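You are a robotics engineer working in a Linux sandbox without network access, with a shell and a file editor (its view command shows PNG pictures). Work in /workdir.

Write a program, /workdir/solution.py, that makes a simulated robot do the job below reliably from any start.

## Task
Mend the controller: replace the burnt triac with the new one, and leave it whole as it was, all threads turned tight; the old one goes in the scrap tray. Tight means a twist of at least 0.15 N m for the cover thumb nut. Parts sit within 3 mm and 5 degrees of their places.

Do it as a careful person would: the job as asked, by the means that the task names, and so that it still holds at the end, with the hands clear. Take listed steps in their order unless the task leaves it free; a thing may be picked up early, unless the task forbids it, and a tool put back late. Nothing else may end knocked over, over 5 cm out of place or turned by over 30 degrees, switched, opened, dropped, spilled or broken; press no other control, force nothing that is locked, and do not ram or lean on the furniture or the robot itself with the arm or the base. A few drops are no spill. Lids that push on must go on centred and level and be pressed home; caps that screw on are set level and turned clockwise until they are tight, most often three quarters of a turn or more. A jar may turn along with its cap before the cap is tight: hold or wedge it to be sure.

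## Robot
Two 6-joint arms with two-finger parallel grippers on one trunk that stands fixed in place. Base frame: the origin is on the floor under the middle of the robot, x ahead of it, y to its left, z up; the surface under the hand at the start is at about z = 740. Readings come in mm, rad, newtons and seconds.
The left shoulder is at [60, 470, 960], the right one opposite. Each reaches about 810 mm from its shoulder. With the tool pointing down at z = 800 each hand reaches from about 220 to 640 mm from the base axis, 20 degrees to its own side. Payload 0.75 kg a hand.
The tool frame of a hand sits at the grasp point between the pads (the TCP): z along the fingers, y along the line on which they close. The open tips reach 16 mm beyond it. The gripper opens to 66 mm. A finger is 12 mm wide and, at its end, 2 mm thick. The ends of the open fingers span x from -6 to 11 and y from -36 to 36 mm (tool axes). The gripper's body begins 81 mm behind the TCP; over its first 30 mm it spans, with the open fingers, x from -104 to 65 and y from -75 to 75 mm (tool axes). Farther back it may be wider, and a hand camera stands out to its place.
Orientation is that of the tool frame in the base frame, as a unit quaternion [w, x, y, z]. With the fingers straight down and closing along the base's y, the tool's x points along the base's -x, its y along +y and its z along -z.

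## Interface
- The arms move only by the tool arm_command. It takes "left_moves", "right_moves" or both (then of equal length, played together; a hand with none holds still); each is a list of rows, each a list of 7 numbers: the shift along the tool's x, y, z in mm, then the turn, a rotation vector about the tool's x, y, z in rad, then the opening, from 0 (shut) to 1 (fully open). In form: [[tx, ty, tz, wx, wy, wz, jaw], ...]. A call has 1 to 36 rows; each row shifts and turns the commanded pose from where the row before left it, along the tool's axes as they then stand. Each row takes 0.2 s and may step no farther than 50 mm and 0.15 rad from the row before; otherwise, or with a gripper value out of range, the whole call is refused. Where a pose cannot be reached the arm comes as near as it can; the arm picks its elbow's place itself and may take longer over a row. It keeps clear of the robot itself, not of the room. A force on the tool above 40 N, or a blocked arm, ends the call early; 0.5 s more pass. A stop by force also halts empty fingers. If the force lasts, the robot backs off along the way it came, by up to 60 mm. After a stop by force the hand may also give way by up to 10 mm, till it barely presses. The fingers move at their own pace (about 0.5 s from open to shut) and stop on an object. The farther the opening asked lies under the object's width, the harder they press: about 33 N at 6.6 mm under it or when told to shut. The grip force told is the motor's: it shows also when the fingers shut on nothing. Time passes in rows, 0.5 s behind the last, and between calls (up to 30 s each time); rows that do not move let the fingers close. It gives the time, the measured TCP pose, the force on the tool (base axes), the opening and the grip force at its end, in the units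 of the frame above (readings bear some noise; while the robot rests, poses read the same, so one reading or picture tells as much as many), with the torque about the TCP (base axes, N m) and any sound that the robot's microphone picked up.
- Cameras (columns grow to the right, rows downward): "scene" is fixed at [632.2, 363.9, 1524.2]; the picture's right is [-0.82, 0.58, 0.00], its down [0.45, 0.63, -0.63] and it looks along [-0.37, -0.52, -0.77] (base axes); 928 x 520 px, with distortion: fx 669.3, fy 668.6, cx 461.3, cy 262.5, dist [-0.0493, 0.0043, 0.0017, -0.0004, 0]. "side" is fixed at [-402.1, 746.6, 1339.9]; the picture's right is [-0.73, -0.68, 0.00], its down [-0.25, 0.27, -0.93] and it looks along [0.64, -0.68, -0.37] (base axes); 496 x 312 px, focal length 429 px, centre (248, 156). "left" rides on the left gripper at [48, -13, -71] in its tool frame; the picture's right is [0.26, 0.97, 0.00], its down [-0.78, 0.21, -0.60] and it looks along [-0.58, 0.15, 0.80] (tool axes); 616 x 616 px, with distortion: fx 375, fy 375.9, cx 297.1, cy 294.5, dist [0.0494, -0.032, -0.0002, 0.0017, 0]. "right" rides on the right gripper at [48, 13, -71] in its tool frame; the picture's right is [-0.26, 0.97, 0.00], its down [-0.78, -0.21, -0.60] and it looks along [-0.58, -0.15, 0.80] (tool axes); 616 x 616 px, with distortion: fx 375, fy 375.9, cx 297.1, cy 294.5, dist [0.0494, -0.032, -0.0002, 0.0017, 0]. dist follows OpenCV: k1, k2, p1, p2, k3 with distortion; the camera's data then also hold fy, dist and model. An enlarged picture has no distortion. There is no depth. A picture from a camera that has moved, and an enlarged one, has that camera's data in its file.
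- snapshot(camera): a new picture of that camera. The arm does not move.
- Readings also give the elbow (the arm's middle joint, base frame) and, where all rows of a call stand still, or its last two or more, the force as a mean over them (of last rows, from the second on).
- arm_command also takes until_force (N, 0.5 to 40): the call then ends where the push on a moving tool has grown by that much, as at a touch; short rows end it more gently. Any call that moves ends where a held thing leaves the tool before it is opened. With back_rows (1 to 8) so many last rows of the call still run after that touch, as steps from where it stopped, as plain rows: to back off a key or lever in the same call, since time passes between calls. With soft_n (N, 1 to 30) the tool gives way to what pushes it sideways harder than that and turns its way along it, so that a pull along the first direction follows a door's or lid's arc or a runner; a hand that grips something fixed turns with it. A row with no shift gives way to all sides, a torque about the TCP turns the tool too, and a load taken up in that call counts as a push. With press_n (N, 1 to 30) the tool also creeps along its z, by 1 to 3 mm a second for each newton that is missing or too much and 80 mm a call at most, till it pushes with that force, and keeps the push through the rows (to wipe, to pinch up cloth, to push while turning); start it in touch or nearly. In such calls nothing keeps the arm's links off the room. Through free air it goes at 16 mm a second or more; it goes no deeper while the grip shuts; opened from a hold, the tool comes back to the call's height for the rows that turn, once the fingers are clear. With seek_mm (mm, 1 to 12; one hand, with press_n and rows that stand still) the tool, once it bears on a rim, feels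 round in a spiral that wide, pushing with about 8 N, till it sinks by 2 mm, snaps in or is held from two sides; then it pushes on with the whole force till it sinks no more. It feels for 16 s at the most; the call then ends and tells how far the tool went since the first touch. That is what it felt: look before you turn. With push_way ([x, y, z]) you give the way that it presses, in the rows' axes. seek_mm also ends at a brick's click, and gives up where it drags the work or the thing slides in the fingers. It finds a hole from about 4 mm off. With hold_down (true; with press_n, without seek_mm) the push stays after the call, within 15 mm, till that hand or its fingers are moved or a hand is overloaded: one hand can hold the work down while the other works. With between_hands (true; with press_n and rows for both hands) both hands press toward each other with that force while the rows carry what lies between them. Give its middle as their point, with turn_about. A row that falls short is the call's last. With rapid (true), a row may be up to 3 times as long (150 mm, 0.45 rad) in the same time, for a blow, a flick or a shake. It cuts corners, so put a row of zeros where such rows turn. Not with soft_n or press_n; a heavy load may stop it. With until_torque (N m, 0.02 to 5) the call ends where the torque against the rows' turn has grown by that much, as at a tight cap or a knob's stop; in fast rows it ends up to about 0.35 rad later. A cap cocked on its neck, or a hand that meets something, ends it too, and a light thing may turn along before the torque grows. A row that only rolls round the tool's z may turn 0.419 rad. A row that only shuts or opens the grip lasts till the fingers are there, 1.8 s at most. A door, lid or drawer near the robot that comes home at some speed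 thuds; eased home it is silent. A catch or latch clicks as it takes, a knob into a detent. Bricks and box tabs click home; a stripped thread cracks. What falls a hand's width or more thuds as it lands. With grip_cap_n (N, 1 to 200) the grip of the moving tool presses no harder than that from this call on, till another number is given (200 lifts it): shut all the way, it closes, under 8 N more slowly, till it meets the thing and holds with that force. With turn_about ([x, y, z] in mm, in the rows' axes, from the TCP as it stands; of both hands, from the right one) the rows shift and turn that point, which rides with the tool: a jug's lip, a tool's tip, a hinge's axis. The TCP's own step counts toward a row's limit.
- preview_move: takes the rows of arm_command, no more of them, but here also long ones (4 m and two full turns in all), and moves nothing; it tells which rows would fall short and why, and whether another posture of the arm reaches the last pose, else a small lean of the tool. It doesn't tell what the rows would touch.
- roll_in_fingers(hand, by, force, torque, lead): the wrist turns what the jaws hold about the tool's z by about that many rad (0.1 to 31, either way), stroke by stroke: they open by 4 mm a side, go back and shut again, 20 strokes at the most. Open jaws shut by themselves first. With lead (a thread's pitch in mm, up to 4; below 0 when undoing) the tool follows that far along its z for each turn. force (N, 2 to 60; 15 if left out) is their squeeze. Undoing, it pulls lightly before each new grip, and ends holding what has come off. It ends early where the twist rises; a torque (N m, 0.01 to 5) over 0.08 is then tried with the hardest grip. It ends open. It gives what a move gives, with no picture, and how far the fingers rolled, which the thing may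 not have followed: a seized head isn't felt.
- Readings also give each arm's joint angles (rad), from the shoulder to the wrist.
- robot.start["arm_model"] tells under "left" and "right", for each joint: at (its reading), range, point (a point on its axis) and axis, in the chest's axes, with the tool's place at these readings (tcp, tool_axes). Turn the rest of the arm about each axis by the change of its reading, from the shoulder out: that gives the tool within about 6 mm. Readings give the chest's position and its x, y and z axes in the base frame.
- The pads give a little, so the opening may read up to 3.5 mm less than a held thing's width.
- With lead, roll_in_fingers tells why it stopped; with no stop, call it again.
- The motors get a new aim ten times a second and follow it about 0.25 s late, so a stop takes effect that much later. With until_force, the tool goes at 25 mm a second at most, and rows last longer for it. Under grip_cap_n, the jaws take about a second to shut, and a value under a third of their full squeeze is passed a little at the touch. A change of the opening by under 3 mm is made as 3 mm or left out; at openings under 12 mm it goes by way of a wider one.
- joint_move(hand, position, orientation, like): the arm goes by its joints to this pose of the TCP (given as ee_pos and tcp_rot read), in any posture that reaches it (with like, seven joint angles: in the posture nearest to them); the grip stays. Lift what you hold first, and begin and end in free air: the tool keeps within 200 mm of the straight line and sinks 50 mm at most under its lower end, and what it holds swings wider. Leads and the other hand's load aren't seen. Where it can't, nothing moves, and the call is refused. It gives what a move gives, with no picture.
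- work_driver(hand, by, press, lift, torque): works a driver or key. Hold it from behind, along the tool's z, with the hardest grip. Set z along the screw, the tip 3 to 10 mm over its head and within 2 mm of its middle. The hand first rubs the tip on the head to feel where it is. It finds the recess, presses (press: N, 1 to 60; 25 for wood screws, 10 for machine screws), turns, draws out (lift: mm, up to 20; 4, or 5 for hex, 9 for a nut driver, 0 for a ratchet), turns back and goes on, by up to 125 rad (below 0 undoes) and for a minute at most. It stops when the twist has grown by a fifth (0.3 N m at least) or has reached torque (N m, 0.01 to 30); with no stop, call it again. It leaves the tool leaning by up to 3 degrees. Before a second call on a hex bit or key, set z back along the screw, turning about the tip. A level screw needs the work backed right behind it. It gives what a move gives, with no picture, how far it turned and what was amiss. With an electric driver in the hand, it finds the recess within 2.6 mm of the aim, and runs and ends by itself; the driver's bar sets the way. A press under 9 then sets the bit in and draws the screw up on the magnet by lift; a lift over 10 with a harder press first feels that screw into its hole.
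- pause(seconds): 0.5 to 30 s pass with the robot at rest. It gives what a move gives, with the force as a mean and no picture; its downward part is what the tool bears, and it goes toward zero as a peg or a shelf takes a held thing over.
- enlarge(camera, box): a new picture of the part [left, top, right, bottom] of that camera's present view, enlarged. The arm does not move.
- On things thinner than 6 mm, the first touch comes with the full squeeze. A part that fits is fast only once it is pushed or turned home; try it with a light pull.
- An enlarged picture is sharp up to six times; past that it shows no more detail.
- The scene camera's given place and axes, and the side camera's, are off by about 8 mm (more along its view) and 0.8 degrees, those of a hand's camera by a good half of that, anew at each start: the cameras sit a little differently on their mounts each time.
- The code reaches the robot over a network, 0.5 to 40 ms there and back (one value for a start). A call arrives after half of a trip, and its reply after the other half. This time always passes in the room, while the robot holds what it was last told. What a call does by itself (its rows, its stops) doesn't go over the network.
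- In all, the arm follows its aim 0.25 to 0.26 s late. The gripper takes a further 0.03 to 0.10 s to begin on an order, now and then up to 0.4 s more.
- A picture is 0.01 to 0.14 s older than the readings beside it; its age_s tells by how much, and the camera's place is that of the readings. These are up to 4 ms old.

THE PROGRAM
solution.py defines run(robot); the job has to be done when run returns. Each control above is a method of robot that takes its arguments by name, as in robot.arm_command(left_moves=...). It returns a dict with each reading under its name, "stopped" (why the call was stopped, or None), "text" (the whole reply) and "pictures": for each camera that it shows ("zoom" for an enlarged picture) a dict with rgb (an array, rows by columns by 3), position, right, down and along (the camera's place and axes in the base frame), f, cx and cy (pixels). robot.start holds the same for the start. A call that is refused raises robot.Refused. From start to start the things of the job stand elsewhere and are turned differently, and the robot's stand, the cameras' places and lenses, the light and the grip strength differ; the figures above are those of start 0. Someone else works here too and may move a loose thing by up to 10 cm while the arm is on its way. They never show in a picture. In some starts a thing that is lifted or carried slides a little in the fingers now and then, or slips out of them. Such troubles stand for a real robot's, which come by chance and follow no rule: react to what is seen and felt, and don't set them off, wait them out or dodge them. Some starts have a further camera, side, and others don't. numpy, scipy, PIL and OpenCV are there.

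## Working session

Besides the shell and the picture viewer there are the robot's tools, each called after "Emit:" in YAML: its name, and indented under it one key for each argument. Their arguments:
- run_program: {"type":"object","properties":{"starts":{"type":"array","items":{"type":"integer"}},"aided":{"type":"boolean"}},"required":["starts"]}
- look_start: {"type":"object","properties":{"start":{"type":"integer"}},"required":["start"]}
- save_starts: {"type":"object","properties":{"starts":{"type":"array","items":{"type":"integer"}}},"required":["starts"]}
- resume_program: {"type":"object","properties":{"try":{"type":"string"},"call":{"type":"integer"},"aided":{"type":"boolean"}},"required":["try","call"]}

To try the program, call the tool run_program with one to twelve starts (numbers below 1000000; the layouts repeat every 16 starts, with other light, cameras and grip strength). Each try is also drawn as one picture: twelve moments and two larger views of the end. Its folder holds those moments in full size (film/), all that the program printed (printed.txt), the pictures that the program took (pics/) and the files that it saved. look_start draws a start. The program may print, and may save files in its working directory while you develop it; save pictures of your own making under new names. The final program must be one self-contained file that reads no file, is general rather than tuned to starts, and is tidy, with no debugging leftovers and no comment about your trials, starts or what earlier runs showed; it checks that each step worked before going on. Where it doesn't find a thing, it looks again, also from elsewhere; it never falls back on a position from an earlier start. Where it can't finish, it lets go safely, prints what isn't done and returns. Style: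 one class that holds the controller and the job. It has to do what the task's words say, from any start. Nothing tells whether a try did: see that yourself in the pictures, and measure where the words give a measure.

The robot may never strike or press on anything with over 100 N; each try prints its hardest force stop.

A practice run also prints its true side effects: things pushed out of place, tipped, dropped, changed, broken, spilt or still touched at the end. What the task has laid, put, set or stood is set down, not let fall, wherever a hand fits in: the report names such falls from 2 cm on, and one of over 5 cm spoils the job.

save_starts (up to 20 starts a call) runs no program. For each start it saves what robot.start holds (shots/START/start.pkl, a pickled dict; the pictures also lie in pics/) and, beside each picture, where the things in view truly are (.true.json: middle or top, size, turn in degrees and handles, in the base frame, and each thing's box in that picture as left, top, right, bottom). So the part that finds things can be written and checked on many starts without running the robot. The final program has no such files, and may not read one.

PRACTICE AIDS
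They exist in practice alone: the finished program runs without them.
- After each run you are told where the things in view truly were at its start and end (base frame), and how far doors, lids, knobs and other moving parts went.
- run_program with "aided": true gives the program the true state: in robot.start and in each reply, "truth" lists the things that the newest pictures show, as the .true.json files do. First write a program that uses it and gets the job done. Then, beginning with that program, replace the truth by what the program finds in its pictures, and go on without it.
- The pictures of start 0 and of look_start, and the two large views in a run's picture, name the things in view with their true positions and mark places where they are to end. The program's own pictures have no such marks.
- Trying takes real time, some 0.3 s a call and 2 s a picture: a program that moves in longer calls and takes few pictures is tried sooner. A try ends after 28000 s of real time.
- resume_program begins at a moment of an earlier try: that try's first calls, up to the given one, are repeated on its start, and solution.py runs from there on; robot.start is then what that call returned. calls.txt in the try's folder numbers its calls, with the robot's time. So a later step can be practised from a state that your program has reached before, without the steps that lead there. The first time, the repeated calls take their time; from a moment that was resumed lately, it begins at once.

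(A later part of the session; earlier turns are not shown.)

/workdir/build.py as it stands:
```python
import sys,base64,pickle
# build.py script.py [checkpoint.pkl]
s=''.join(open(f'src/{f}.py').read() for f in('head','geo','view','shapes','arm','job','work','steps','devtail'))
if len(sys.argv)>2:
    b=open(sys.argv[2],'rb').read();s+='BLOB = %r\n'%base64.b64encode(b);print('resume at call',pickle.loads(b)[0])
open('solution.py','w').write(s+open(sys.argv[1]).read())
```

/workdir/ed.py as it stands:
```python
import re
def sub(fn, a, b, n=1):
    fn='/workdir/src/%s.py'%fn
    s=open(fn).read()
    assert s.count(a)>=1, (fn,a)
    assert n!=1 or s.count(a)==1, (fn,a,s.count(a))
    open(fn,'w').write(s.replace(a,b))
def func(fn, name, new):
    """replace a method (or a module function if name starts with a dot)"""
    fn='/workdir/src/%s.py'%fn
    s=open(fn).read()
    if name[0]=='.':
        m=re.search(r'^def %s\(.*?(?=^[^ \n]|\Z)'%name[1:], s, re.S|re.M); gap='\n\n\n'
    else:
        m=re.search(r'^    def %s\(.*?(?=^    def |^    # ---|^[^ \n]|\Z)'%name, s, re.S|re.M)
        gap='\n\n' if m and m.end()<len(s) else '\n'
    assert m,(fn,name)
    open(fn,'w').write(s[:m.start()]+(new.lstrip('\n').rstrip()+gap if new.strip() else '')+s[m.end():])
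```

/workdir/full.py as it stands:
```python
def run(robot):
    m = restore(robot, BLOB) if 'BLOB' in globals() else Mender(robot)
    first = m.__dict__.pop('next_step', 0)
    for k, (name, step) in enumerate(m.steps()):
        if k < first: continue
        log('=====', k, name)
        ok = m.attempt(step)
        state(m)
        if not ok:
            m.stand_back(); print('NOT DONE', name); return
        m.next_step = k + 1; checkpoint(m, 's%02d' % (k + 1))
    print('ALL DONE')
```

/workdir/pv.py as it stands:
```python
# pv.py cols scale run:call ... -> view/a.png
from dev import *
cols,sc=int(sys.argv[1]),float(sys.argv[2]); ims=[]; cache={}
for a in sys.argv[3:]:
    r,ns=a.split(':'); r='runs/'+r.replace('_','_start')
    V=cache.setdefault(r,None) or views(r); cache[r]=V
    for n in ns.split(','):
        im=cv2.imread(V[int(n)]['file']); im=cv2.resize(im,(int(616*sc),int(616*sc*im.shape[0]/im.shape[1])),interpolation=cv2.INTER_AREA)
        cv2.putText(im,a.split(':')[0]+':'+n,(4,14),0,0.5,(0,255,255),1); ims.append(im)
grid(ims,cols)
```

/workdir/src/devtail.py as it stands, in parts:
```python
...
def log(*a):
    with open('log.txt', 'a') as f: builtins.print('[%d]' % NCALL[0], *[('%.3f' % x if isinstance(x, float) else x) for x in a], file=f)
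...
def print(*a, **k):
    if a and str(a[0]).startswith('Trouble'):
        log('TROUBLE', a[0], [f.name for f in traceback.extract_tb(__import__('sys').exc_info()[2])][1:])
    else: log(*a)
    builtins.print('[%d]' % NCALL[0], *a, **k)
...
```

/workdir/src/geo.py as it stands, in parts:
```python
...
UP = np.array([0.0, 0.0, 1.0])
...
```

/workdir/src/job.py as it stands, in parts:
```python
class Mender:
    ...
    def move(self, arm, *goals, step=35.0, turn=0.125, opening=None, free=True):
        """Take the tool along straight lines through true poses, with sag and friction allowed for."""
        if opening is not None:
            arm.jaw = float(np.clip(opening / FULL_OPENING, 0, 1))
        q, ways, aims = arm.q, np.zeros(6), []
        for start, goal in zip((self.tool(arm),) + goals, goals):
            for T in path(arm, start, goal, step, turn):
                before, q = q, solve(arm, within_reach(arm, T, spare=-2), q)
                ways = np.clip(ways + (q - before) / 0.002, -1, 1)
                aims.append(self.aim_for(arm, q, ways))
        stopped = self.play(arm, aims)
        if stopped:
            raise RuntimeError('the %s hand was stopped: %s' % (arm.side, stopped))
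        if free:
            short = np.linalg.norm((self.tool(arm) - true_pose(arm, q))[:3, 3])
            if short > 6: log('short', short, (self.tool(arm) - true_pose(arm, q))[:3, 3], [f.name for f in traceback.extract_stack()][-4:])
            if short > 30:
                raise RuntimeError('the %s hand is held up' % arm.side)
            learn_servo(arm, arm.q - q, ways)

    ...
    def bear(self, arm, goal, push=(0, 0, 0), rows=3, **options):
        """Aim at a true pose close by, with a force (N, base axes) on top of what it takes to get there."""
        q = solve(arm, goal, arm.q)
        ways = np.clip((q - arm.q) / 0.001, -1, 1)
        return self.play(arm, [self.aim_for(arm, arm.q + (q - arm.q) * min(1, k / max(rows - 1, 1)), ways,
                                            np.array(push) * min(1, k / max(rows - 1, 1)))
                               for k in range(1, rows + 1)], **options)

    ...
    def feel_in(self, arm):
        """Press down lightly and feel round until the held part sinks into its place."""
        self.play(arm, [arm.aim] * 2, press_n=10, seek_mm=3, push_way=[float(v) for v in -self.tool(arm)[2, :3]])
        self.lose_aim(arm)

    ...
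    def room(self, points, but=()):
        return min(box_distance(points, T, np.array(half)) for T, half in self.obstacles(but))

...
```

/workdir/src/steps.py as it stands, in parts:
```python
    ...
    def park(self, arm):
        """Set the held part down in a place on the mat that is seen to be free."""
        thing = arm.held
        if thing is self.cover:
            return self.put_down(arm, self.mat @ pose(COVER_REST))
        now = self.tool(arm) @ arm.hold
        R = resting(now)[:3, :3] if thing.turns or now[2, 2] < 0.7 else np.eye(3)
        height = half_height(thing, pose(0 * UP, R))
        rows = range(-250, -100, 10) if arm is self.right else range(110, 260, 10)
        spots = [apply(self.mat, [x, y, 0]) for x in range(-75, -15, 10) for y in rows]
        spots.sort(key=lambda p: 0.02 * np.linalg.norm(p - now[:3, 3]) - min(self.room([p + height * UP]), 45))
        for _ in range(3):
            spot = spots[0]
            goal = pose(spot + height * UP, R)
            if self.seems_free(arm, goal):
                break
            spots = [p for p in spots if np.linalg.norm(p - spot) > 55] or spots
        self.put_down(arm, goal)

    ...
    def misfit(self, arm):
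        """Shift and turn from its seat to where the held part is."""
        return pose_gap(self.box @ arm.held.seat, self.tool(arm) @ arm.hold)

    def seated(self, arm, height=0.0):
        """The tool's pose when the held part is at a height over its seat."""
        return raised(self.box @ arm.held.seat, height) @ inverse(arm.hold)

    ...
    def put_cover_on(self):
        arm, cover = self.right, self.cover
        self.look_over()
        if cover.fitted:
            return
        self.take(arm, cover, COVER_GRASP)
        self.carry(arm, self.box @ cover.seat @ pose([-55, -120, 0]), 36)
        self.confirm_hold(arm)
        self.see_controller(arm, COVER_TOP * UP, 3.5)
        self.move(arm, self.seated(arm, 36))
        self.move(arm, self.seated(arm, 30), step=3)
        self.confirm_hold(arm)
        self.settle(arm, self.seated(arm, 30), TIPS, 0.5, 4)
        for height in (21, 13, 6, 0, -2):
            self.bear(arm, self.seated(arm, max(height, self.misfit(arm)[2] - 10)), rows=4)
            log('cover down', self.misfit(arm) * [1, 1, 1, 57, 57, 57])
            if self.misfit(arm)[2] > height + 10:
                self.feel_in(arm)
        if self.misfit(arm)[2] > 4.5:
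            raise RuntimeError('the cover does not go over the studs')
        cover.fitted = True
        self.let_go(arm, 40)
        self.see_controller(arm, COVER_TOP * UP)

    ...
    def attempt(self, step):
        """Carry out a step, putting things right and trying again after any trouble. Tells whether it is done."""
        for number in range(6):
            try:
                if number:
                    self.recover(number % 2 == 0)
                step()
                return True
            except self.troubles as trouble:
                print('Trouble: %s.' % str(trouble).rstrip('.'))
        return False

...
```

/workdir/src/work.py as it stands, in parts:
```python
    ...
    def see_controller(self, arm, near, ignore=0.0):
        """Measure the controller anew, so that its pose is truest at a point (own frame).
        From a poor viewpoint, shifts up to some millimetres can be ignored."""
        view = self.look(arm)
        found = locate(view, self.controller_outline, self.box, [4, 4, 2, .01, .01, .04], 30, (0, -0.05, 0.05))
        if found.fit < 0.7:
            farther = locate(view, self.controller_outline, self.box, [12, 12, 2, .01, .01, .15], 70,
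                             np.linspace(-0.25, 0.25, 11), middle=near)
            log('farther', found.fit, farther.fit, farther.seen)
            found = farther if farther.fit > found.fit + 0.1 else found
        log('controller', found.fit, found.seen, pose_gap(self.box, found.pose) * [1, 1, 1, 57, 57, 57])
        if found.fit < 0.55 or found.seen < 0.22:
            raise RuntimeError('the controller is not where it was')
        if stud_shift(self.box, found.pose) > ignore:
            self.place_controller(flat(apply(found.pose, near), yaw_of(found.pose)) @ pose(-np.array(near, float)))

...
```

Emit:
resume_program:
  try: "041_start121"
  call: 176
  aided: true

```text
start 121: the program ran to its end; ended at 663 s after 538 calls; force stops 0; side effects: none; picture: runs/049_start121/film.png
truly, at the start (base frame, mm): cream cover middle [444.0, -97.0, 790.0], turned -90.0 degrees; triac middle [309.0, 38.0, 759.0], turned -66.0 degrees; cover thumb nut middle [444.0, -31.0, 801.0], turned -90.0 degrees; cover thumb nut middle [444.0, -163.0, 801.0], turned -90.0 degrees; black controller knob middle [444.0, -123.0, 807.0], turned -90.0 degrees; scrap tray top [394.0, 75.0, 755.0], turned -13.0 degrees; controller housing middle [444.0, -97.0, 781.0], turned -90.0 degrees; green project board middle [399.0, -97.0, 751.0], turned -90.0 degrees; scrap tray middle [394.0, 75.0, 760.0], turned -13.0 degrees; controller leaflet middle [727.0, -96.0, 873.0], turned -91.0 degrees
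truly, at the end (base frame, mm): cream cover middle [402.0, -104.0, 790.0], turned -90.0 degrees; triac middle [309.0, 38.0, 759.0], turned -66.0 degrees; cover thumb nut middle [324.0, -336.0, 757.0], turned -52.0 degrees; cover thumb nut middle [374.0, -296.0, 757.0], turned -80.0 degrees; black controller knob middle [366.0, -226.0, 760.0], turned -90.0 degrees; scrap tray top [394.0, 75.0, 755.0], turned -13.0 degrees; controller housing middle [402.0, -104.0, 781.0], turned -90.0 degrees; green project board middle [400.0, -97.0, 751.0], turned -90.0 degrees; scrap tray middle [394.0, 75.0, 760.0], turned -13.0 degrees; blue t-shirt middle [603.0, 434.0, 786.0], its own corners (two of the hem, then the upper outer ends) [[561.0, 336.0, 742.0], [579.0, 368.0, 741.0], [642.0, 337.0, 770.0], [629.0, 338.0, 744.0]], the middle of its top edge [624.0, 493.0, 819.0], 12% lying open
[531] Trouble: the left nut does not come loose.
```

```bash
cd /workdir && python3 - <<'EOF'
import re
s=open('runs/049_start121/log.txt').read()
s=re.sub(r'\n(?!\[\d)',' ',s)
for l in s.split('\n'):
    if 'TRUTH' in l:
        print(l[:6], re.findall(r"\('cover thumb nu', \[[34]\d\d, -\d\d, \d+\], -?\d+|'controller hou', \[.*?\], -?\d+", l))
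    elif any(w in l for w in ('tight','loosened','stroke','TROUBLE','comes')): print(re.sub(' +',' ',l)[:230])
EOF
```

```text
[178]  ["('cover thumb nu', [404, -37, 801], -137", "'controller hou', [401, -103, 781], -93"]
[222] still tight [0.01 0.06 0.14 0.22 0.3 0.33 0.32 0.28 0.23 0.2 0.19 0.16 0.13 0.11 0.08 0.13 0.21 0.3 0.37 0.36 0.33 0.3 0.28 0.27 0.26 0.25]
[224]  ["('cover thumb nu', [404, -37, 801], -132", "'controller hou', [401, -103, 781], -93"]
[265] still tight [0.08 0.14 0.11 0.09 0.12 0.18 0.23 0.29 0.33 0.3 0.25 0.24 0.24 0.23 0.19 0.13 0.08 0.09 0.13 0.21 0.33 0.39 0.39 0.39 0.36 0.33]
[267]  ["('cover thumb nu', [404, -37, 801], -128", "'controller hou', [402, -103, 781], -92"]
[308] still tight [0.1 0.17 0.12 0.11 0.08 0.09 0.15 0.19 0.24 0.3 0.31 0.29 0.28 0.27 0.23 0.15 0.13 0.11 0.08 0.1 0.16 0.23 0.29 0.33 0.32 0.31]
[310]  ["('cover thumb nu', [404, -37, 801], -125", "'controller hou', [402, -103, 781], -92"]
[353] still tight [0.14 0.23 0.19 0.18 0.14 0.12 0.1 0.13 0.17 0.22 0.31 0.35 0.35 0.31 0.26 0.25 0.23 0.19 0.17 0.13 0.09 0.13 0.22 0.28 0.35 0.35]
[355]  ["('cover thumb nu', [404, -37, 801], -123", "'controller hou', [402, -103, 781], -92"]
[398] still tight [0.16 0.29 0.26 0.24 0.21 0.17 0.14 0.1 0.1 0.15 0.21 0.31 0.37 0.36 0.32 0.3 0.29 0.24 0.19 0.2 0.15 0.11 0.13 0.18 0.26 0.32]
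[400]  ["('cover thumb nu', [405, -37, 801], -120", "'controller hou', [403, -103, 781], -92"]
[441] still tight [0.17 0.33 0.31 0.27 0.24 0.22 0.19 0.17 0.1 0.09 0.17 0.22 0.26 0.32 0.36 0.37 0.34 0.29 0.27 0.22 0.16 0.11 0.1 0.09 0.13 0.22]
[443]  ["('cover thumb nu', [404, -37, 801], -116", "'controller hou', [403, -103, 781], -91"]
[486] still tight [0.17 0.33 0.3 0.29 0.3 0.27 0.24 0.21 0.17 0.15 0.13 0.12 0.17 0.23 0.28 0.34 0.37 0.33 0.28 0.27 0.26 0.23 0.18 0.1 0.05 0.08]
[488]  ["('cover thumb nu', [403, -37, 801], -112", "'controller hou', [402, -103, 781], -91"]
[530] still tight [0.11 0.25 0.31 0.32 0.31 0.31 0.29 0.26 0.21 0.18 0.15 0.11 0.09 0.11 0.16 0.25 0.34 0.37 0.38 0.35 0.3 0.25 0.21 0.19 0.16 0.15]
[531] TROUBLE Trouble: the left nut does not come loose. ['<lambda>', 'unscrew', 'loosen']
[544]  ["('cover thumb nu', [403, -37, 801], -109", "'controller hou', [402, -103, 781], -91"]
[587] still tight [0.05 0.12 0.2 0.28 0.31 0.32 0.33 0.29 0.25 0.21 0.16 0.14 0.09 0.06 0.11 0.18 0.29 0.36 0.35 0.34 0.33 0.3 0.2 0.11 0.09 0.13]
[589]  ["('cover thumb nu', [403, -38, 801], -106", "'controller hou', [402, -104, 781], -91"]
[633] loosened [0.04 0.1 0.14 0.2 0.23 0.22 0.21 0.26 0.3 0.27 0.27 0.26 0.21 0.18 0.14 0.09 0.06 0.06 0.06 0.06 0.03 0.02 0.04 0.04 0.02 0.03]
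[641] stroke -5.686 6.186 [-0.08 0.01 -0.1 ] 22.500
[651] stroke -5.687 11.873 [-0.18 -0.06 -0.04] 22.300
[658] stroke -5.686 17.559 [-0.22 -0.12 -0.03] 22.300
[667] stroke -5.685 23.244 [-0.11 -0.12 -0.05] 22.300
[673] stroke -5.690 28.934 [-0.15 -0.12 -0.07] 22.300
[680] stroke -5.684 34.618 [-0.15 -0.05 -0.06] 22.300
[686] stroke -5.693 40.311 [-0.02 -0.04 -0.03] 22.500
[690] comes off 0.913 -0.081 [-1.27 -3.43 7.42]
[702]  ["'controller hou', [402, -104, 781], -90"]
```

```bash
cd /workdir && grep -B16 -A14 "does not go over" runs/041_start113/log.txt | cut -c1-200; echo; grep -B8 -A3 "TROUBLE" runs/041_start115/log.txt | cut -c1-200
```

```text
[384] !!  ['heard: snap']
[384] pushed 24 [ 0.24 -0.12  0.52] [ 1.  -0.7 21.1]
[389] TRUTH [('cream cover', [509, -268, 768], -90, 0), ('triac', [396, -76, 772], -92, 0), ('cover thumb nu', [424, -347, 757], -98, 0), ('cover thumb nu', [384, -296, 757], -79, 0), ('black controll
[389] CHECKPOINT s09 t 475.400
[389] ===== 9 put the cover on
[391] controller 0.952 0.892 [-1.06  2.36 -1.29 -0.08  0.18  0.19]
[393] sight cover 1.000 0.782 [-0.09  0.2   0.44 -0.08 -0.15  0.18]
[400] gripped 57.000
[403] hold cover 0.972 0.707 [ 0.63 -0.06  0.41 -0.35  0.13  0.22]
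[404] controller 0.939 0.471 [ 0.77 -0.16  0.23  0.15  0.08 -0.48]
[407] hold cover 1.000 0.707 [ 0.05  0.03 -0.06 -0.17  0.   -0.02]
[415] cover down [ 0.47  0.48 21.15  0.05 -0.02 -0.11]
[416] cover down [ 0.8  -0.03 13.13  0.02 -0.05 -0.07]
[417] cover down [ 0.61  0.25  5.04 -0.02 -0.01 -0.05]
[418] cover down [ 0.83  0.27  5.03  0.07 -0.09 -0.05]
[419] cover down [ 0.95  0.39  4.93  0.15 -0.16 -0.05]
[419] TROUBLE Trouble: the cover does not go over the studs. ['put_cover_on']
[423] !! stopped in row 8 (right hand): the held thing left the tool; the commanded  []
[423] TROUBLE Trouble: the cover has slipped out of the fingers. ['recover', 'free_hands', 'park', 'put_down', 'carry', 'travel', 'move', 'play', 'lose_hold']
[431]   spot cover [ 509.35 -238.82  759.9 ] 15.606 21.599 0.993 0.974
[431]   spot cover [ 509.35 -238.82  759.9 ] 15.606 21.599 0.993 0.974
[431]   spot cover [ 509.35 -238.82  759.9 ] 15.606 21.599 0.993 0.974
[431]   spot cover [ 509.35 -238.82  759.9 ] 15.606 21.599 0.993 0.974
[431]   spot cover [ 509.35 -238.82  759.9 ] 15.606 21.599 0.993 0.974
[431]   spot cover [ 509.35 -238.82  759.9 ] 15.606 21.599 0.993 0.974
[431]   spot cover [ 509.35 -238.82  759.9 ] 15.606 21.599 0.993 0.974
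[431] found cover [ 501.   -261.23  767.01] [-0.01 -0.11 -0.85]
[433] sight cover 1.000 0.765 [-1.38 -0.22  0.21 -0.05 -0.11  0.17]
[438] gripped 57.000
[441] hold cover 1.000 0.707 [ 0.54 -0.05  0.32 -0.27  0.08  0.16]
[443] put cover [ 1.17  0.21 -0.14  0.16 -0.24  0.4 ]

[413] TRUTH [('cream cover', [384, -109, 790], -91, 0), ('triac', [384, -79, 772], -91, 0), ('cover thumb nu', [323, -306, 757], -101, 0), ('black controll', [323, -218, 760], -91, 0), ('burnt triac',
[413] CHECKPOINT s10 t 494.200
[413] ===== 10 screw the right nut on
[415] controller 0.996 0.922 [ 0.04 -1.22 -0.21 -0.33 -0.15 -0.04]
[415] plan right nut 1.000 22.876
[417] sight right nut 0.833 1.000 [-0.09 -0.34  0.99 -0.01  0.02 -0.  ]
[423] gripped 22.600
[425] !! stopped in row 4 (right hand): the held thing left the tool; the commanded  []
[425] TROUBLE Trouble: the right nut has slipped out of the fingers. ['<lambda>', 'screw_on', 'start_nut', 'line_up', 'carry', 'travel', 'move', 'play', 'lose_hold']
[433] controller? 0.997 0.936 [386.57 -99.84 750.54] -0.007
[433] controller? 0.786 0.936 [386.57 -99.82 750.58] 3.135
[433] controller? 0.997 0.936 [386.57 -99.83 750.54] -0.007
--
[654] CHECKPOINT s12 t 826.400
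[654] ===== 12 push the knob on
[656] controller 0.956 0.893 [-4.88  1.16  0.27 -0.34 -0.29 -4.96]
[656] plan knob 1.000 9.004
[658] sight knob 0.827 1.000 [ 0.14 -0.51 -0.04  0.14  0.14 -0.  ]
[661] short 6.406 [ 4.27 -3.77  2.93] ['fetch', 'take', 'close_on', 'move']
[662] short 6.843 [ 4.58 -4.99  0.95] ['take', 'close_on', 'settle', 'move']
[669] settled 6 [-3.94  4.68 -0.6   4.17  1.63 16.  ]
[669] TROUBLE Trouble: something is in the way of the right fingers. ['put_knob_on', 'fetch', 'take', 'close_on']
[674] short 8.435 [0.75 8.22 1.76] ['free_hands', 'withdraw', 'travel', 'move']
[675] short 11.688 [-9.55  6.74  0.01] ['recover', 'find_controller', 'travel', 'move']
[676] controller? 0.958 1.000 [ 390.11 -101.65  750.35] -0.134
--
[690] gripped 32.200
[693] hold knob 0.773 0.815 [ 0.02 -0.09 -0.36  0.02  0.12  0.  ]
[694] controller 0.943 0.681 [ 0.29  0.49  0.27 -0.03 -0.02 -0.14]
[696] hold knob 0.800 0.802 [-0.03 -0.01  0.07 -0.08 -0.06  0.  ]
[697] controller 0.932 0.619 [ 0.22 -0.09  0.11 -0.06 -0.11 -0.04]
[698] lined up [-0.41  0.14 18.12  0.04  0.57  0.13] [ 2.97 -0.1  12.71]
[699] touch [-2.61  2.02 14.25  0.36 -0.19  0.46]
[700] felt [-2.56  5.83 13.55 -0.5   0.12  0.28]
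[700] TROUBLE Trouble: the knob does not snap in. ['put_knob_on', 'press_home']
[706] free? 87 0
[708] hold knob 0.812 0.800 [-0.02  0.01 -0.27  0.07 -2.36 -0.  ]
[711] put knob [-0.1  -1.1  -0.08 -0.28  0.2   0.11]
```

```bash
cd /workdir && grep -B12 -A3 "TROUBLE" runs/041_start116/log.txt | cut -c1-200; echo;  grep -B8 -A6 "TROUBLE" runs/041_start117/log.txt | cut -c1-200; grep -h " arm " runs/041_start*/log.txt | cut -c1-250
```

```text
[384] cover down [ 0.08 -1.19 11.65 -0.1   0.16 -0.1 ]
[385] cover down [ 0.28 -0.8   6.04 -0.14  0.2  -0.22]
[386] cover down [ 0.13 -0.52  1.55 -0.12  0.05  0.07]
[387] cover down [ 0.35 -0.43  1.24 -0.19 -0.02  0.01]
[391] controller 1.000 0.795 [-0.14 -0.97  2.14  0.01 -0.19  0.  ]
[392] TRUTH [('cream cover', [399, -104, 790], -90, 0), ('triac', [399, -75, 772], -91, 0), ('cover thumb nu', [324, -306, 757], -80, 0), ('cover thumb nu', [387, -326, 757], -64, 0), ('black controll
[392] CHECKPOINT s10 t 479.700
[392] ===== 10 screw the right nut on
[394] controller 0.996 0.866 [ 0.71 -3.69 -0.67 -0.02 -0.11 -0.23]
[394] plan right nut 1.000 20.777
[396] sight right nut 0.143 1.000 [-1.67 -7.78 -0.23  0.02  0.    0.  ]
[396] sight right nut 0.107 1.000 [-1.48 -7.38 -0.77  1.66 -0.38  0.  ]
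[396] TROUBLE Trouble: the right nut is not where it was. ['<lambda>', 'screw_on', 'fetch', 'take', 'find_again']
[403] controller? 1.000 0.955 [ 395.1  -104.44  752.02] -0.007
[403] controller? 0.793 0.955 [ 395.09 -104.43  752.04] 3.134
[403] controller? 1.000 0.955 [ 395.08 -104.44  752.02] -0.007
--
[406] found right nut [ 382.19 -326.92  759.9 ] [-0.  0. -0.]
[409] controller 0.993 0.912 [ 2.02  0.76 -1.06  0.07 -0.11  0.46]
[409] plan right nut 1.000 27.546
[411] sight right nut 0.786 1.000 [ 2.85 -2.43 -0.46 -0.03  0.01  0.  ]
[417] short 6.116 [-4.83 -3.6  -1.08] ['fetch', 'take', 'close_on', 'move']
[424] settled 6 [  1.29   0.72  -0.53 -19.61  31.25  -1.12]
[426] gripped 22.200
[429] hold right nut 0.932 0.881 [-1.56  0.16 -1.25  0.21  2.27 -0.06]
[430] controller 0.986 0.669 [ 0.39 -0.53  1.59  0.01 -0.05 -0.48]
[432] hold right nut 0.946 0.881 [ 0.08 -0.01 -0.11  0.1   0.11 -0.  ]
[433] controller 0.944 0.601 [-0.32 -0.81 -0.31 -0.14 -0.08 -0.15]
[436] lined up [-0.41 -0.46 10.99  0.22  0.4   0.02] [-3.17  0.17 11.53]
[436] TROUBLE Trouble: the right nut sits askew in the fingers. ['<lambda>', 'screw_on', 'start_nut']
[441] free? 93 0
[443] hold right nut 0.905 0.881 [ 0.01 -0.02  0.03  0.02  0.06  0.01]
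[446] put right nut [-0.08  0.41  0.38  0.2  -0.03  0.18]
--
[470] sight right nut 0.821 1.000 [ 0.87 -4.19 -0.66 -0.04  0.    0.  ]
[477] gripped 22.200
[480] hold right nut 0.900 0.833 [-2.92  0.07 -0.13 -0.06  0.32 -0.01]
[481] controller 0.991 0.684 [ 1.7  -0.2   1.72  0.06 -0.08 -0.45]
[483] hold right nut 0.914 0.833 [-0.03  0.01  0.07 -0.11  0.03 -0.  ]
[484] controller 0.940 0.663 [-0.88 -0.53 -0.6   0.05 -0.09 -0.01]
[487] lined up [ 0.33  0.53 11.55 -0.78 -0.59 -0.07] [-1.39  0.07 12.45]
[488] touch [-0.51 -0.27  6.41 -0.09  0.11  0.17]
[489] stroke 3.696 33.304 [-0.1   0.02  0.02] 22.200
[493] comes off 0.140 0.835 [-5.16 -3.9   1.18]
[498] sight right nut 0.132 0.905 [ -6.31 -13.64   0.44  -0.02   0.03  -0.  ]
[498] sight right nut 0.145 0.905 [ -6.01 -13.77   0.62  -0.6   -0.11  -0.  ]
[498] TROUBLE Trouble: the right nut is not where it was. ['<lambda>', 'screw_on', 'regrip_nut', 'find_again']
[505] controller? 0.967 0.942 [403.21 -85.55 752.34] 0.209
[505] controller? 0.970 0.942 [403.19 -85.55 752.36] 0.209
[505] controller? 0.757 0.942 [403.21 -85.54 752.35] -2.933

[469] controller 1.000 0.844 [ 1.05  1.32 -0.49 -0.16 -0.09  0.03]
[469] plan left nut 1.000 34.478
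[471] sight left nut 0.679 1.000 [-0.22  0.74  0.84  0.03 -0.01 -0.  ]
[478] gripped 22.800
[481] hold left nut 0.899 0.821 [ 1.06  0.04 -0.01  0.04 -0.16 -0.01]
[482] controller 1.000 0.248 [ 0.21 -0.   -0.06 -0.08 -0.2  -0.08]
[484] hold left nut 0.900 0.833 [ 0.06  0.01 -0.07  0.03  0.21 -0.  ]
[485] controller 1.000 0.195 [ 0.31 -0.23  0.29 -0.07 -0.13 -0.02]
[485] TROUBLE Trouble: the controller is not where it was. ['<lambda>', 'screw_on', 'start_nut', 'line_up', 'see_controller']
[490] free? 74 0
[492] hold left nut 0.899 0.821 [ 0.11  0.01 -0.01  0.02  0.49 -0.  ]
[494] put left nut [-0.23 -0.4   0.55 -0.08 -0.03  0.16]
[500] controller? 0.958 0.935 [366.94 -86.67 750.28] 0.060
[500] controller? 0.958 0.935 [366.93 -86.67 750.27] 0.060
[500] controller? 0.735 0.935 [366.92 -86.67 750.3 ] -3.082
[28] arm right 7 [-0.01 -4.36 -9.26 47.76 33.84 -0.84  0.    0.    0.    9.58 10.73 -0.  ] rms [0.42 0.45 0.16 0.4  0.85 0.19] box [432.91 -38.2  752.28] 0.017
[39] arm left 5 [ -7.94  -2.02   5.63 -11.4   22.71   1.93 -12.46   2.88   3.54  -0.11   4.86   0.88] rms [0.47 0.56 0.19 0.35 0.47 0.3 ] box [432.91 -38.2  752.28] 0.017
[28] arm right 7 [  0.02  -3.61  -1.22 -31.21  -7.92  21.54   0.     0.     0.     5.11   8.4    0.  ] rms [0.38 0.57 0.29 0.31 0.33 0.15] box [ 449.15 -102.06  750.47] -0.006
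[39] arm left 5 [  5.28   2.61  -5.77  -4.78  -2.37 -13.24   5.95  -3.02  -1.74   0.82  -0.57  -0.59] rms [0.39 0.15 0.36 0.17 0.48 0.25] box [ 449.15 -102.06  750.47] -0.006
[28] arm right 6 [  0.04  -0.3   -2.12  30.82 -19.25 -17.13  -0.     0.     0.02   1.41   2.94   0.  ] rms [0.67 0.67 0.58 0.71 0.51 0.47] box [493.52 -90.33 750.4 ] 0.016
[39] arm left 5 [-16.45 -15.76   2.49  23.56  -7.47 -21.95  -9.69   1.4   -6.43   1.5   -1.     1.83] rms [0.38 0.94 0.9  0.38 0.92 0.65] box [493.52 -90.33 750.4 ] 0.016
[28] arm right 7 [ -0.01  -0.73  -0.01  -9.04   1.76 -67.42   0.    -0.     0.     2.86   3.87  -0.  ] rms [0.42 0.37 0.18 0.22 0.3  0.1 ] box [444.39 -48.01 751.03] -0.003
[39] arm left 5 [ -6.23   1.06   1.46  30.96 -24.49  -8.76  -1.53   0.87   1.16   3.94  -4.49   0.69] rms [0.3  0.3  0.26 0.24 0.13 0.15] box [444.39 -48.01 751.03] -0.003
[28] arm right 7 [  0.02   0.08  -6.05  50.72 -39.5  -17.41  -0.     0.     0.     4.72   4.52   0.  ] rms [0.31 0.38 0.37 0.76 0.4  0.16] box [445.91 -87.05 750.48] 0.019
[39] arm left 5 [ -8.56  -6.93  -0.94  -3.51 -23.18  -6.29  -9.68   4.61  -0.68  -3.     8.19   0.95] rms [0.42 0.5  0.29 0.4  0.47 0.2 ] box [445.91 -87.05 750.48] 0.019
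[28] arm right 6 [  0.07  -1.87  -4.99 -13.14  27.21  14.29  -0.     0.     0.02  -5.62   0.05   0.01] rms [1.65 1.43 0.62 1.01 0.67 0.86] box [441.62 -97.98 751.72] 0.002
[39] arm left 5 [ -2.89 -13.57   2.04   3.8  -10.33  18.77  -5.62  -2.62  -4.9    2.09  -0.38   0.32] rms [1.06 1.18 1.93 1.13 0.92 1.38] box [441.62 -97.98 751.72] 0.002
[28] arm right 6 [  0.02  -5.24   6.23  64.25  39.86 -29.48  -0.     0.     0.01   2.11   1.64   0.  ] rms [0.22 0.28 0.38 0.28 0.4  0.29] box [425.89 -35.62 750.37] 0.022
[39] arm left 5 [ -9.77  -4.89   7.57  -1.74 -46.42  64.42 -32.77   5.83  -1.38   1.82  -0.36   1.09] rms [0.38 0.68 0.36 0.37 0.5  0.14] box [425.89 -35.62 750.37] 0.022
[28] arm right 7 [  0.01  -5.87  -6.53  74.68 -41.74   9.    -0.     0.    -0.     4.27   6.57   0.  ] rms [0.4  0.56 0.25 0.21 0.35 0.15] box [393.97 -34.37 752.06] 0.027
[39] arm left 5 [-23.28  -4.06   7.14  17.84   9.04 -10.17  -7.86   5.5    2.38   1.69  -0.9    2.59] rms [0.33 0.43 0.25 0.45 0.39 0.33] box [393.97 -34.37 752.06] 0.027
[28] arm right 7 [  0.04  -7.97  -6.81  40.26  19.81 -24.93  -0.     0.     0.02  -4.99   1.44   0.  ] rms [1.41 1.2  0.69 0.94 0.7  1.03] box [436.26 -40.12 753.47] 0.021
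[39] arm left 5 [ -9.56  -9.92   4.04  -5.22 -33.17  14.44 -20.61   1.     1.89   4.59   2.34   1.06] rms [1.02 1.14 0.52 0.87 1.04 1.21] box [436.26 -40.12 753.47] 0.021
[28] arm right 7 [  0.01   4.68  -8.14  -2.91  -8.4  -23.5   -0.     0.     0.     0.23   3.4    0.  ] rms [0.29 0.68 0.34 0.35 0.32 0.16] box [447.36 -97.02 749.1 ] -0.001
[39] arm left 5 [ -4.47   3.34  -4.58  25.    -6.18 -69.51   2.86   2.63   0.73  -0.57   6.09   0.5 ] rms [0.31 0.49 0.4  0.9  0.24 0.3 ] box [447.36 -97.02 749.1 ] -0.001
[28] arm right 7 [ 0.02  3.7  -8.01  7.94 12.81 -7.69 -0.    0.    0.    0.33  0.97  0.  ] rms [0.52 0.32 0.26 0.51 0.29 0.26] box [442.39 -95.43 750.85] 0.007
[39] arm left 5 [ -0.28  -6.05  -0.24  -1.56 -34.69 -29.08  -9.76   1.41  -1.19  -2.1    5.17   0.03] rms [0.25 0.49 0.72 0.3  0.64 0.04] box [442.39 -95.43 750.85] 0.007
[28] arm right 7 [  0.02   1.95  -5.71 -13.81 -33.66 -54.45  -0.     0.     0.    -0.99  -0.16   0.  ] rms [0.37 0.42 0.3  0.4  0.3  0.21] box [453.43 -99.48 751.75] -0.003
[39] arm left 5 [ -3.26  -0.73   1.    10.57 -19.65   3.37   5.95  -1.86   0.01   1.18  -1.61   0.36] rms [0.5  0.16 0.27 0.33 0.27 0.29] box [453.43 -99.48 751.75] -0.003
```

```bash
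cd /workdir && sed -n '/===== 12/,/CHECKPOINT s13/p' runs/041_start115/log.txt | cut -c1-260; python3 pv.py 3 0.7 041_115:656,658,676; grep -h "cover down" runs/041_start*/log.txt | awk '{print}' | cut -c1-70 | head -70
```

```text
[654] ===== 12 push the knob on
[656] controller 0.956 0.893 [-4.88  1.16  0.27 -0.34 -0.29 -4.96]
[656] plan knob 1.000 9.004
[658] sight knob 0.827 1.000 [ 0.14 -0.51 -0.04  0.14  0.14 -0.  ]
[661] short 6.406 [ 4.27 -3.77  2.93] ['fetch', 'take', 'close_on', 'move']
[662] short 6.843 [ 4.58 -4.99  0.95] ['take', 'close_on', 'settle', 'move']
[669] settled 6 [-3.94  4.68 -0.6   4.17  1.63 16.  ]
[669] TROUBLE Trouble: something is in the way of the right fingers. ['put_knob_on', 'fetch', 'take', 'close_on']
[674] short 8.435 [0.75 8.22 1.76] ['free_hands', 'withdraw', 'travel', 'move']
[675] short 11.688 [-9.55  6.74  0.01] ['recover', 'find_controller', 'travel', 'move']
[676] controller? 0.958 1.000 [ 390.11 -101.65  750.35] -0.134
[676] controller? 0.760 1.000 [ 390.12 -101.6   750.39] 3.008
[676] controller? 0.958 1.000 [ 390.11 -101.65  750.36] -0.134
[677] short 6.812 [-4.09  4.9  -2.36] ['bring_near', 'look_over', 'travel', 'move']
[678] controller 0.956 0.893 [ 0.38 -1.44 -0.53 -0.31 -0.17  0.19]
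[678] plan knob 1.000 8.360
[680] sight knob 0.864 1.000 [-0.18 -0.2  -0.27  0.05  0.08 -0.  ]
[690] gripped 32.200
[693] hold knob 0.773 0.815 [ 0.02 -0.09 -0.36  0.02  0.12  0.  ]
[694] controller 0.943 0.681 [ 0.29  0.49  0.27 -0.03 -0.02 -0.14]
[696] hold knob 0.800 0.802 [-0.03 -0.01  0.07 -0.08 -0.06  0.  ]
[697] controller 0.932 0.619 [ 0.22 -0.09  0.11 -0.06 -0.11 -0.04]
[698] lined up [-0.41  0.14 18.12  0.04  0.57  0.13] [ 2.97 -0.1  12.71]
[699] touch [-2.61  2.02 14.25  0.36 -0.19  0.46]
[700] felt [-2.56  5.83 13.55 -0.5   0.12  0.28]
[700] TROUBLE Trouble: the knob does not snap in. ['put_knob_on', 'press_home']
[706] free? 87 0
[708] hold knob 0.812 0.800 [-0.02  0.01 -0.27  0.07 -2.36 -0.  ]
[711] put knob [-0.1  -1.1  -0.08 -0.28  0.2   0.11]
[715] short 6.352 [-2.92  2.53  5.04] ['free_hands', 'withdraw', 'travel', 'move']
[717] controller? 0.956 0.950 [ 390.03 -101.85  750.65] -0.134
[717] controller? 0.748 0.950 [ 390.02 -101.82  750.68] 3.008
[717] controller? 0.956 0.950 [ 390.03 -101.84  750.65] -0.134
[720]   spot knob [ 338.66 -259.68  759.98] 33.336 36.861 0.864 1.000
[720]   spot knob [ 338.66 -259.68  759.98] 33.336 36.861 0.527 1.000
[720]   spot knob [ 338.66 -259.68  759.98] 33.336 36.861 0.287 1.000
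[721]   spot knob [ 730.29 -218.91  748.98] 27.293 69.118 0.384 1.000
[721]   spot knob [ 730.29 -218.91  748.98] 27.293 69.118 0.562 1.000
[721]   spot knob [ 730.29 -218.91  748.98] 27.293 69.118 0.328 1.000
[722]   spot knob [ 360.71 -174.5   759.98] 11.931 21.997 0.226 0.662
[722]   spot knob [ 360.71 -174.5   759.98] 11.931 21.997 0.343 0.631
[722]   spot knob [ 360.71 -174.5   759.98] 11.931 21.997 0.282 0.846
[722] found knob [ 338.56 -259.56  760.43] [ 0.  0. -0.]
[725] controller 0.937 0.925 [ 0.58 -0.93 -0.53 -0.32 -0.15  0.15]
[725] plan knob 1.000 47.376
[727] sight knob 0.762 1.000 [ 0.12 -0.32 -0.14  0.06  0.13  0.  ]
[734] gripped 32.200
[737] hold knob 0.797 0.800 [-0.45 -0.08  0.64 -0.09 -0.09 -0.  ]
[738] controller 0.939 0.694 [ 0.23  0.44  0.43 -0.02 -0.1  -0.18]
[740] hold knob 0.781 0.800 [-0.    0.02 -0.01 -0.01  0.06 -0.  ]
[741] controller 0.938 0.632 [-0.02 -0.43 -0.57 -0.04 -0.07  0.07]
[742] lined up [ 0.44 -0.04 16.27 -0.1   0.02 -0.21] [ 3.33 -0.07 13.35]
[743] touch [ 0.8  -0.21 12.96  0.1   0.31 -0.06]
[744] !! stopped in row 2 (right hand): it sank and bears again, or is held from two []
[744] felt [ 0.67 -0.58  1.8   1.16 -0.73 -0.19]
[748] !!  ['heard: snap']
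[748] pushed 24 [ 0.76 -1.05  1.02] [ 1.6  1.6 22.3]
[752] TRUTH [('cream cover', [388, -111, 790], -99, 0), ('triac', [392, -82, 772], -99, 0), ('cover thumb nu', [398, -47, 801], -104, 0), ('cover thumb nu', [378, -177, 801], -81, 0), ('black controll', [384, -138, 807], -113, 0), ('burnt triac', [449, 107, 76
[752] CHECKPOINT s13 t 941.200
[389] cover down [ 0.07  1.41 20.06  0.11 -0.08 -0.03]
[390] cover down [ 0.28  1.33 17.04  0.11 -0.08 -0.02]
[391] cover down [ 0.51  1.38 16.97  0.19 -0.15 -0.14]
[393] cover down [ 0.06  0.99  1.46  0.27 -0.32  0.06]
[394] cover down [ 0.27  0.98  1.56  0.23 -0.29  0.06]
[384] cover down [-0.11  0.69 21.57 -0.19 -0.06  0.06]
[385] cover down [ 0.04  0.51 13.44 -0.06 -0.17 -0.04]
[386] cover down [ 0.44  1.02  5.84 -0.06 -0.16 -0.03]
[387] cover down [ 0.6   0.88  1.64 -0.01 -0.2  -0.02]
[388] cover down [ 0.72  0.9   1.54  0.07 -0.27 -0.02]
[415] cover down [ 0.47  0.48 21.15  0.05 -0.02 -0.11]
[416] cover down [ 0.8  -0.03 13.13  0.02 -0.05 -0.07]
[417] cover down [ 0.61  0.25  5.04 -0.02 -0.01 -0.05]
[418] cover down [ 0.83  0.27  5.03  0.07 -0.09 -0.05]
[419] cover down [ 0.95  0.39  4.93  0.15 -0.16 -0.05]
[481] cover down [ 0.57  0.7  20.85 -0.17  0.01 -0.08]
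[482] cover down [-0.17 -0.67 12.83 -0.04 -0.1   0.16]
[483] cover down [-0.21 -0.37  4.34 -0.33  0.09 -0.09]
[484] cover down [-0.07 -0.55  0.83 -0.2  -0.02 -0.09]
[485] cover down [ 0.03 -0.55  0.82 -0.2  -0.02 -0.09]
[397] cover down [-0.23 -0.14 19.02 -0.13 -0.    0.08]
[398] cover down [ 0.12  0.39 12.02 -0.07  0.08  0.09]
[399] cover down [ 0.09  0.61  5.72 -0.06  0.08  0.09]
[400] cover down [ 0.36  1.06  0.81  0.02  0.01 -0.01]
[401] cover down [ 0.5   1.07  0.81  0.11 -0.06 -0.01]
[404] cover down [-1.13 -0.95 20.85 -0.23  0.46 -0.09]
[405] cover down [ 0.1  -0.01 12.47  0.01  0.13 -0.14]
[406] cover down [-0.36 -0.17  5.89 -0.25  0.35 -0.03]
[407] cover down [-0.05 -0.36  1.45 -0.23  0.2   0.32]
[408] cover down [ 1.02  0.42  0.97  0.13 -0.17 -0.22]
[383] cover down [-0.72 -1.34 19.88 -0.29  0.2  -0.22]
[384] cover down [ 0.08 -1.19 11.65 -0.1   0.16 -0.1 ]
[385] cover down [ 0.28 -0.8   6.04 -0.14  0.2  -0.22]
[386] cover down [ 0.13 -0.52  1.55 -0.12  0.05  0.07]
[387] cover down [ 0.35 -0.43  1.24 -0.19 -0.02  0.01]
[361] cover down [ 0.75  0.78 21.25 -0.05 -0.07 -0.01]
[362] cover down [ 1.09  0.6  12.74 -0.11 -0.15  0.04]
[363] cover down [ 0.72  0.25  4.78 -0.1  -0.14  0.05]
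[364] cover down [ 0.95  0.2   1.28 -0.28 -0.    0.05]
[365] cover down [ 0.97  0.21  1.28 -0.19 -0.07  0.05]
[416] cover down [ 0.08 -0.8  21.07  0.    0.1  -0.07]
[417] cover down [ 0.76  0.12 13.49  0.    0.11 -0.18]
[418] cover down [-0.08 -0.83  6.32 -0.14  0.09 -0.06]
[419] cover down [ 0.62 -0.48  1.23 -0.06 -0.09  0.  ]
[420] cover down [ 0.63 -0.35  1.23  0.04 -0.15  0.  ]
[391] cover down [ 1.44  0.54 21.36  0.2   0.02 -0.17]
[392] cover down [ 1.04  0.55 16.8  -0.01 -0.14 -0.22]
[393] cover down [ 1.16  0.56 16.69  0.08 -0.21 -0.22]
[395] cover down [ 1.23  0.49  1.09  0.23 -0.21 -0.38]
[396] cover down [ 1.14  0.57  0.79  0.14 -0.14 -0.38]
[390] cover down [ 0.82 -0.21 20.83 -0.16  0.19  0.02]
[391] cover down [ 0.35  0.16 12.8   0.14 -0.08 -0.15]
[392] cover down [-0.08 -0.39  5.49 -0.06 -0.04  0.08]
[393] cover down [-0.03 -0.5   1.28 -0.1  -0.   -0.32]
[394] cover down [ 0.44 -0.14  1.07  0.04 -0.19 -0.17]
[392] cover down [ 1.26  0.48 20.4  -0.16 -0.13 -0.4 ]
[393] cover down [ 0.07  0.41 12.29  0.25 -0.09 -0.26]
[394] cover down [-0.41  0.13  3.64 -0.15  0.14 -0.2 ]
[395] cover down [ 0.38  0.49  1.68  0.12 -0.24 -0.03]
[396] cover down [ 0.48  0.6   1.68  0.12 -0.24 -0.03]
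```

View /workdir/view/a.png

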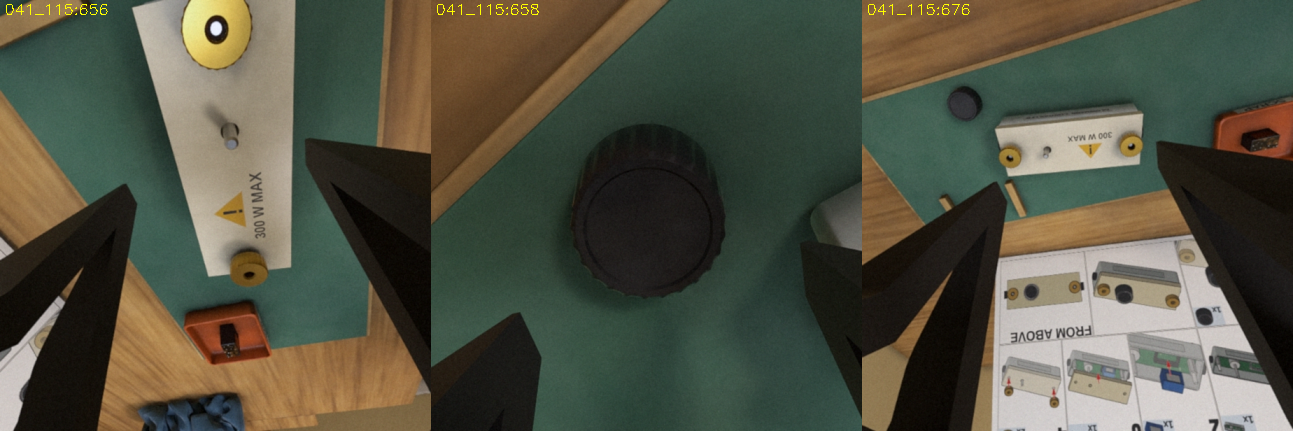

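```bash
cd /workdir && cat > e36.py <<'EOF'
from ed import *
sub('steps','''        for height in (21, 13, 6, 0, -2):
            self.bear(arm, self.seated(arm, max(height, self.misfit(arm)[2] - 10)), rows=4)
            log('cover down', self.misfit(arm) * [1, 1, 1, 57, 57, 57])
            if self.misfit(arm)[2] > height + 10:
                self.feel_in(arm)
''','''        for height, stuck in ((21, 31), (13, 23), (6, 16), (0, 10), (-2, 3.5), (-2, 8)):
            self.bear(arm, self.seated(arm, max(height, self.misfit(arm)[2] - 10)), rows=4)
            log('cover down', self.misfit(arm) * [1, 1, 1, 57, 57, 57])
            if self.misfit(arm)[2] > stuck:
                self.feel_in(arm)
''')
sub('steps','min(self.room([p + height * UP]), 45)','min(self.room([p + height * UP]), 55)')
sub('work','found.seen < 0.22','found.seen < 0.15')
sub('job','if short > 30:','if short > 22:')
sub('steps','''        for number in range(6):
            try:
                if number:
''','''        servos = self.left.servo.copy(), self.right.servo.copy()
        for number in range(6):
            try:
                if number:
                    self.left.servo[:], self.right.servo[:] = servos      # a touch spoils what is learnt of friction
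''')
EOF
python3 e36.py && python3 build.py full.py
```

```text
(no output)
```

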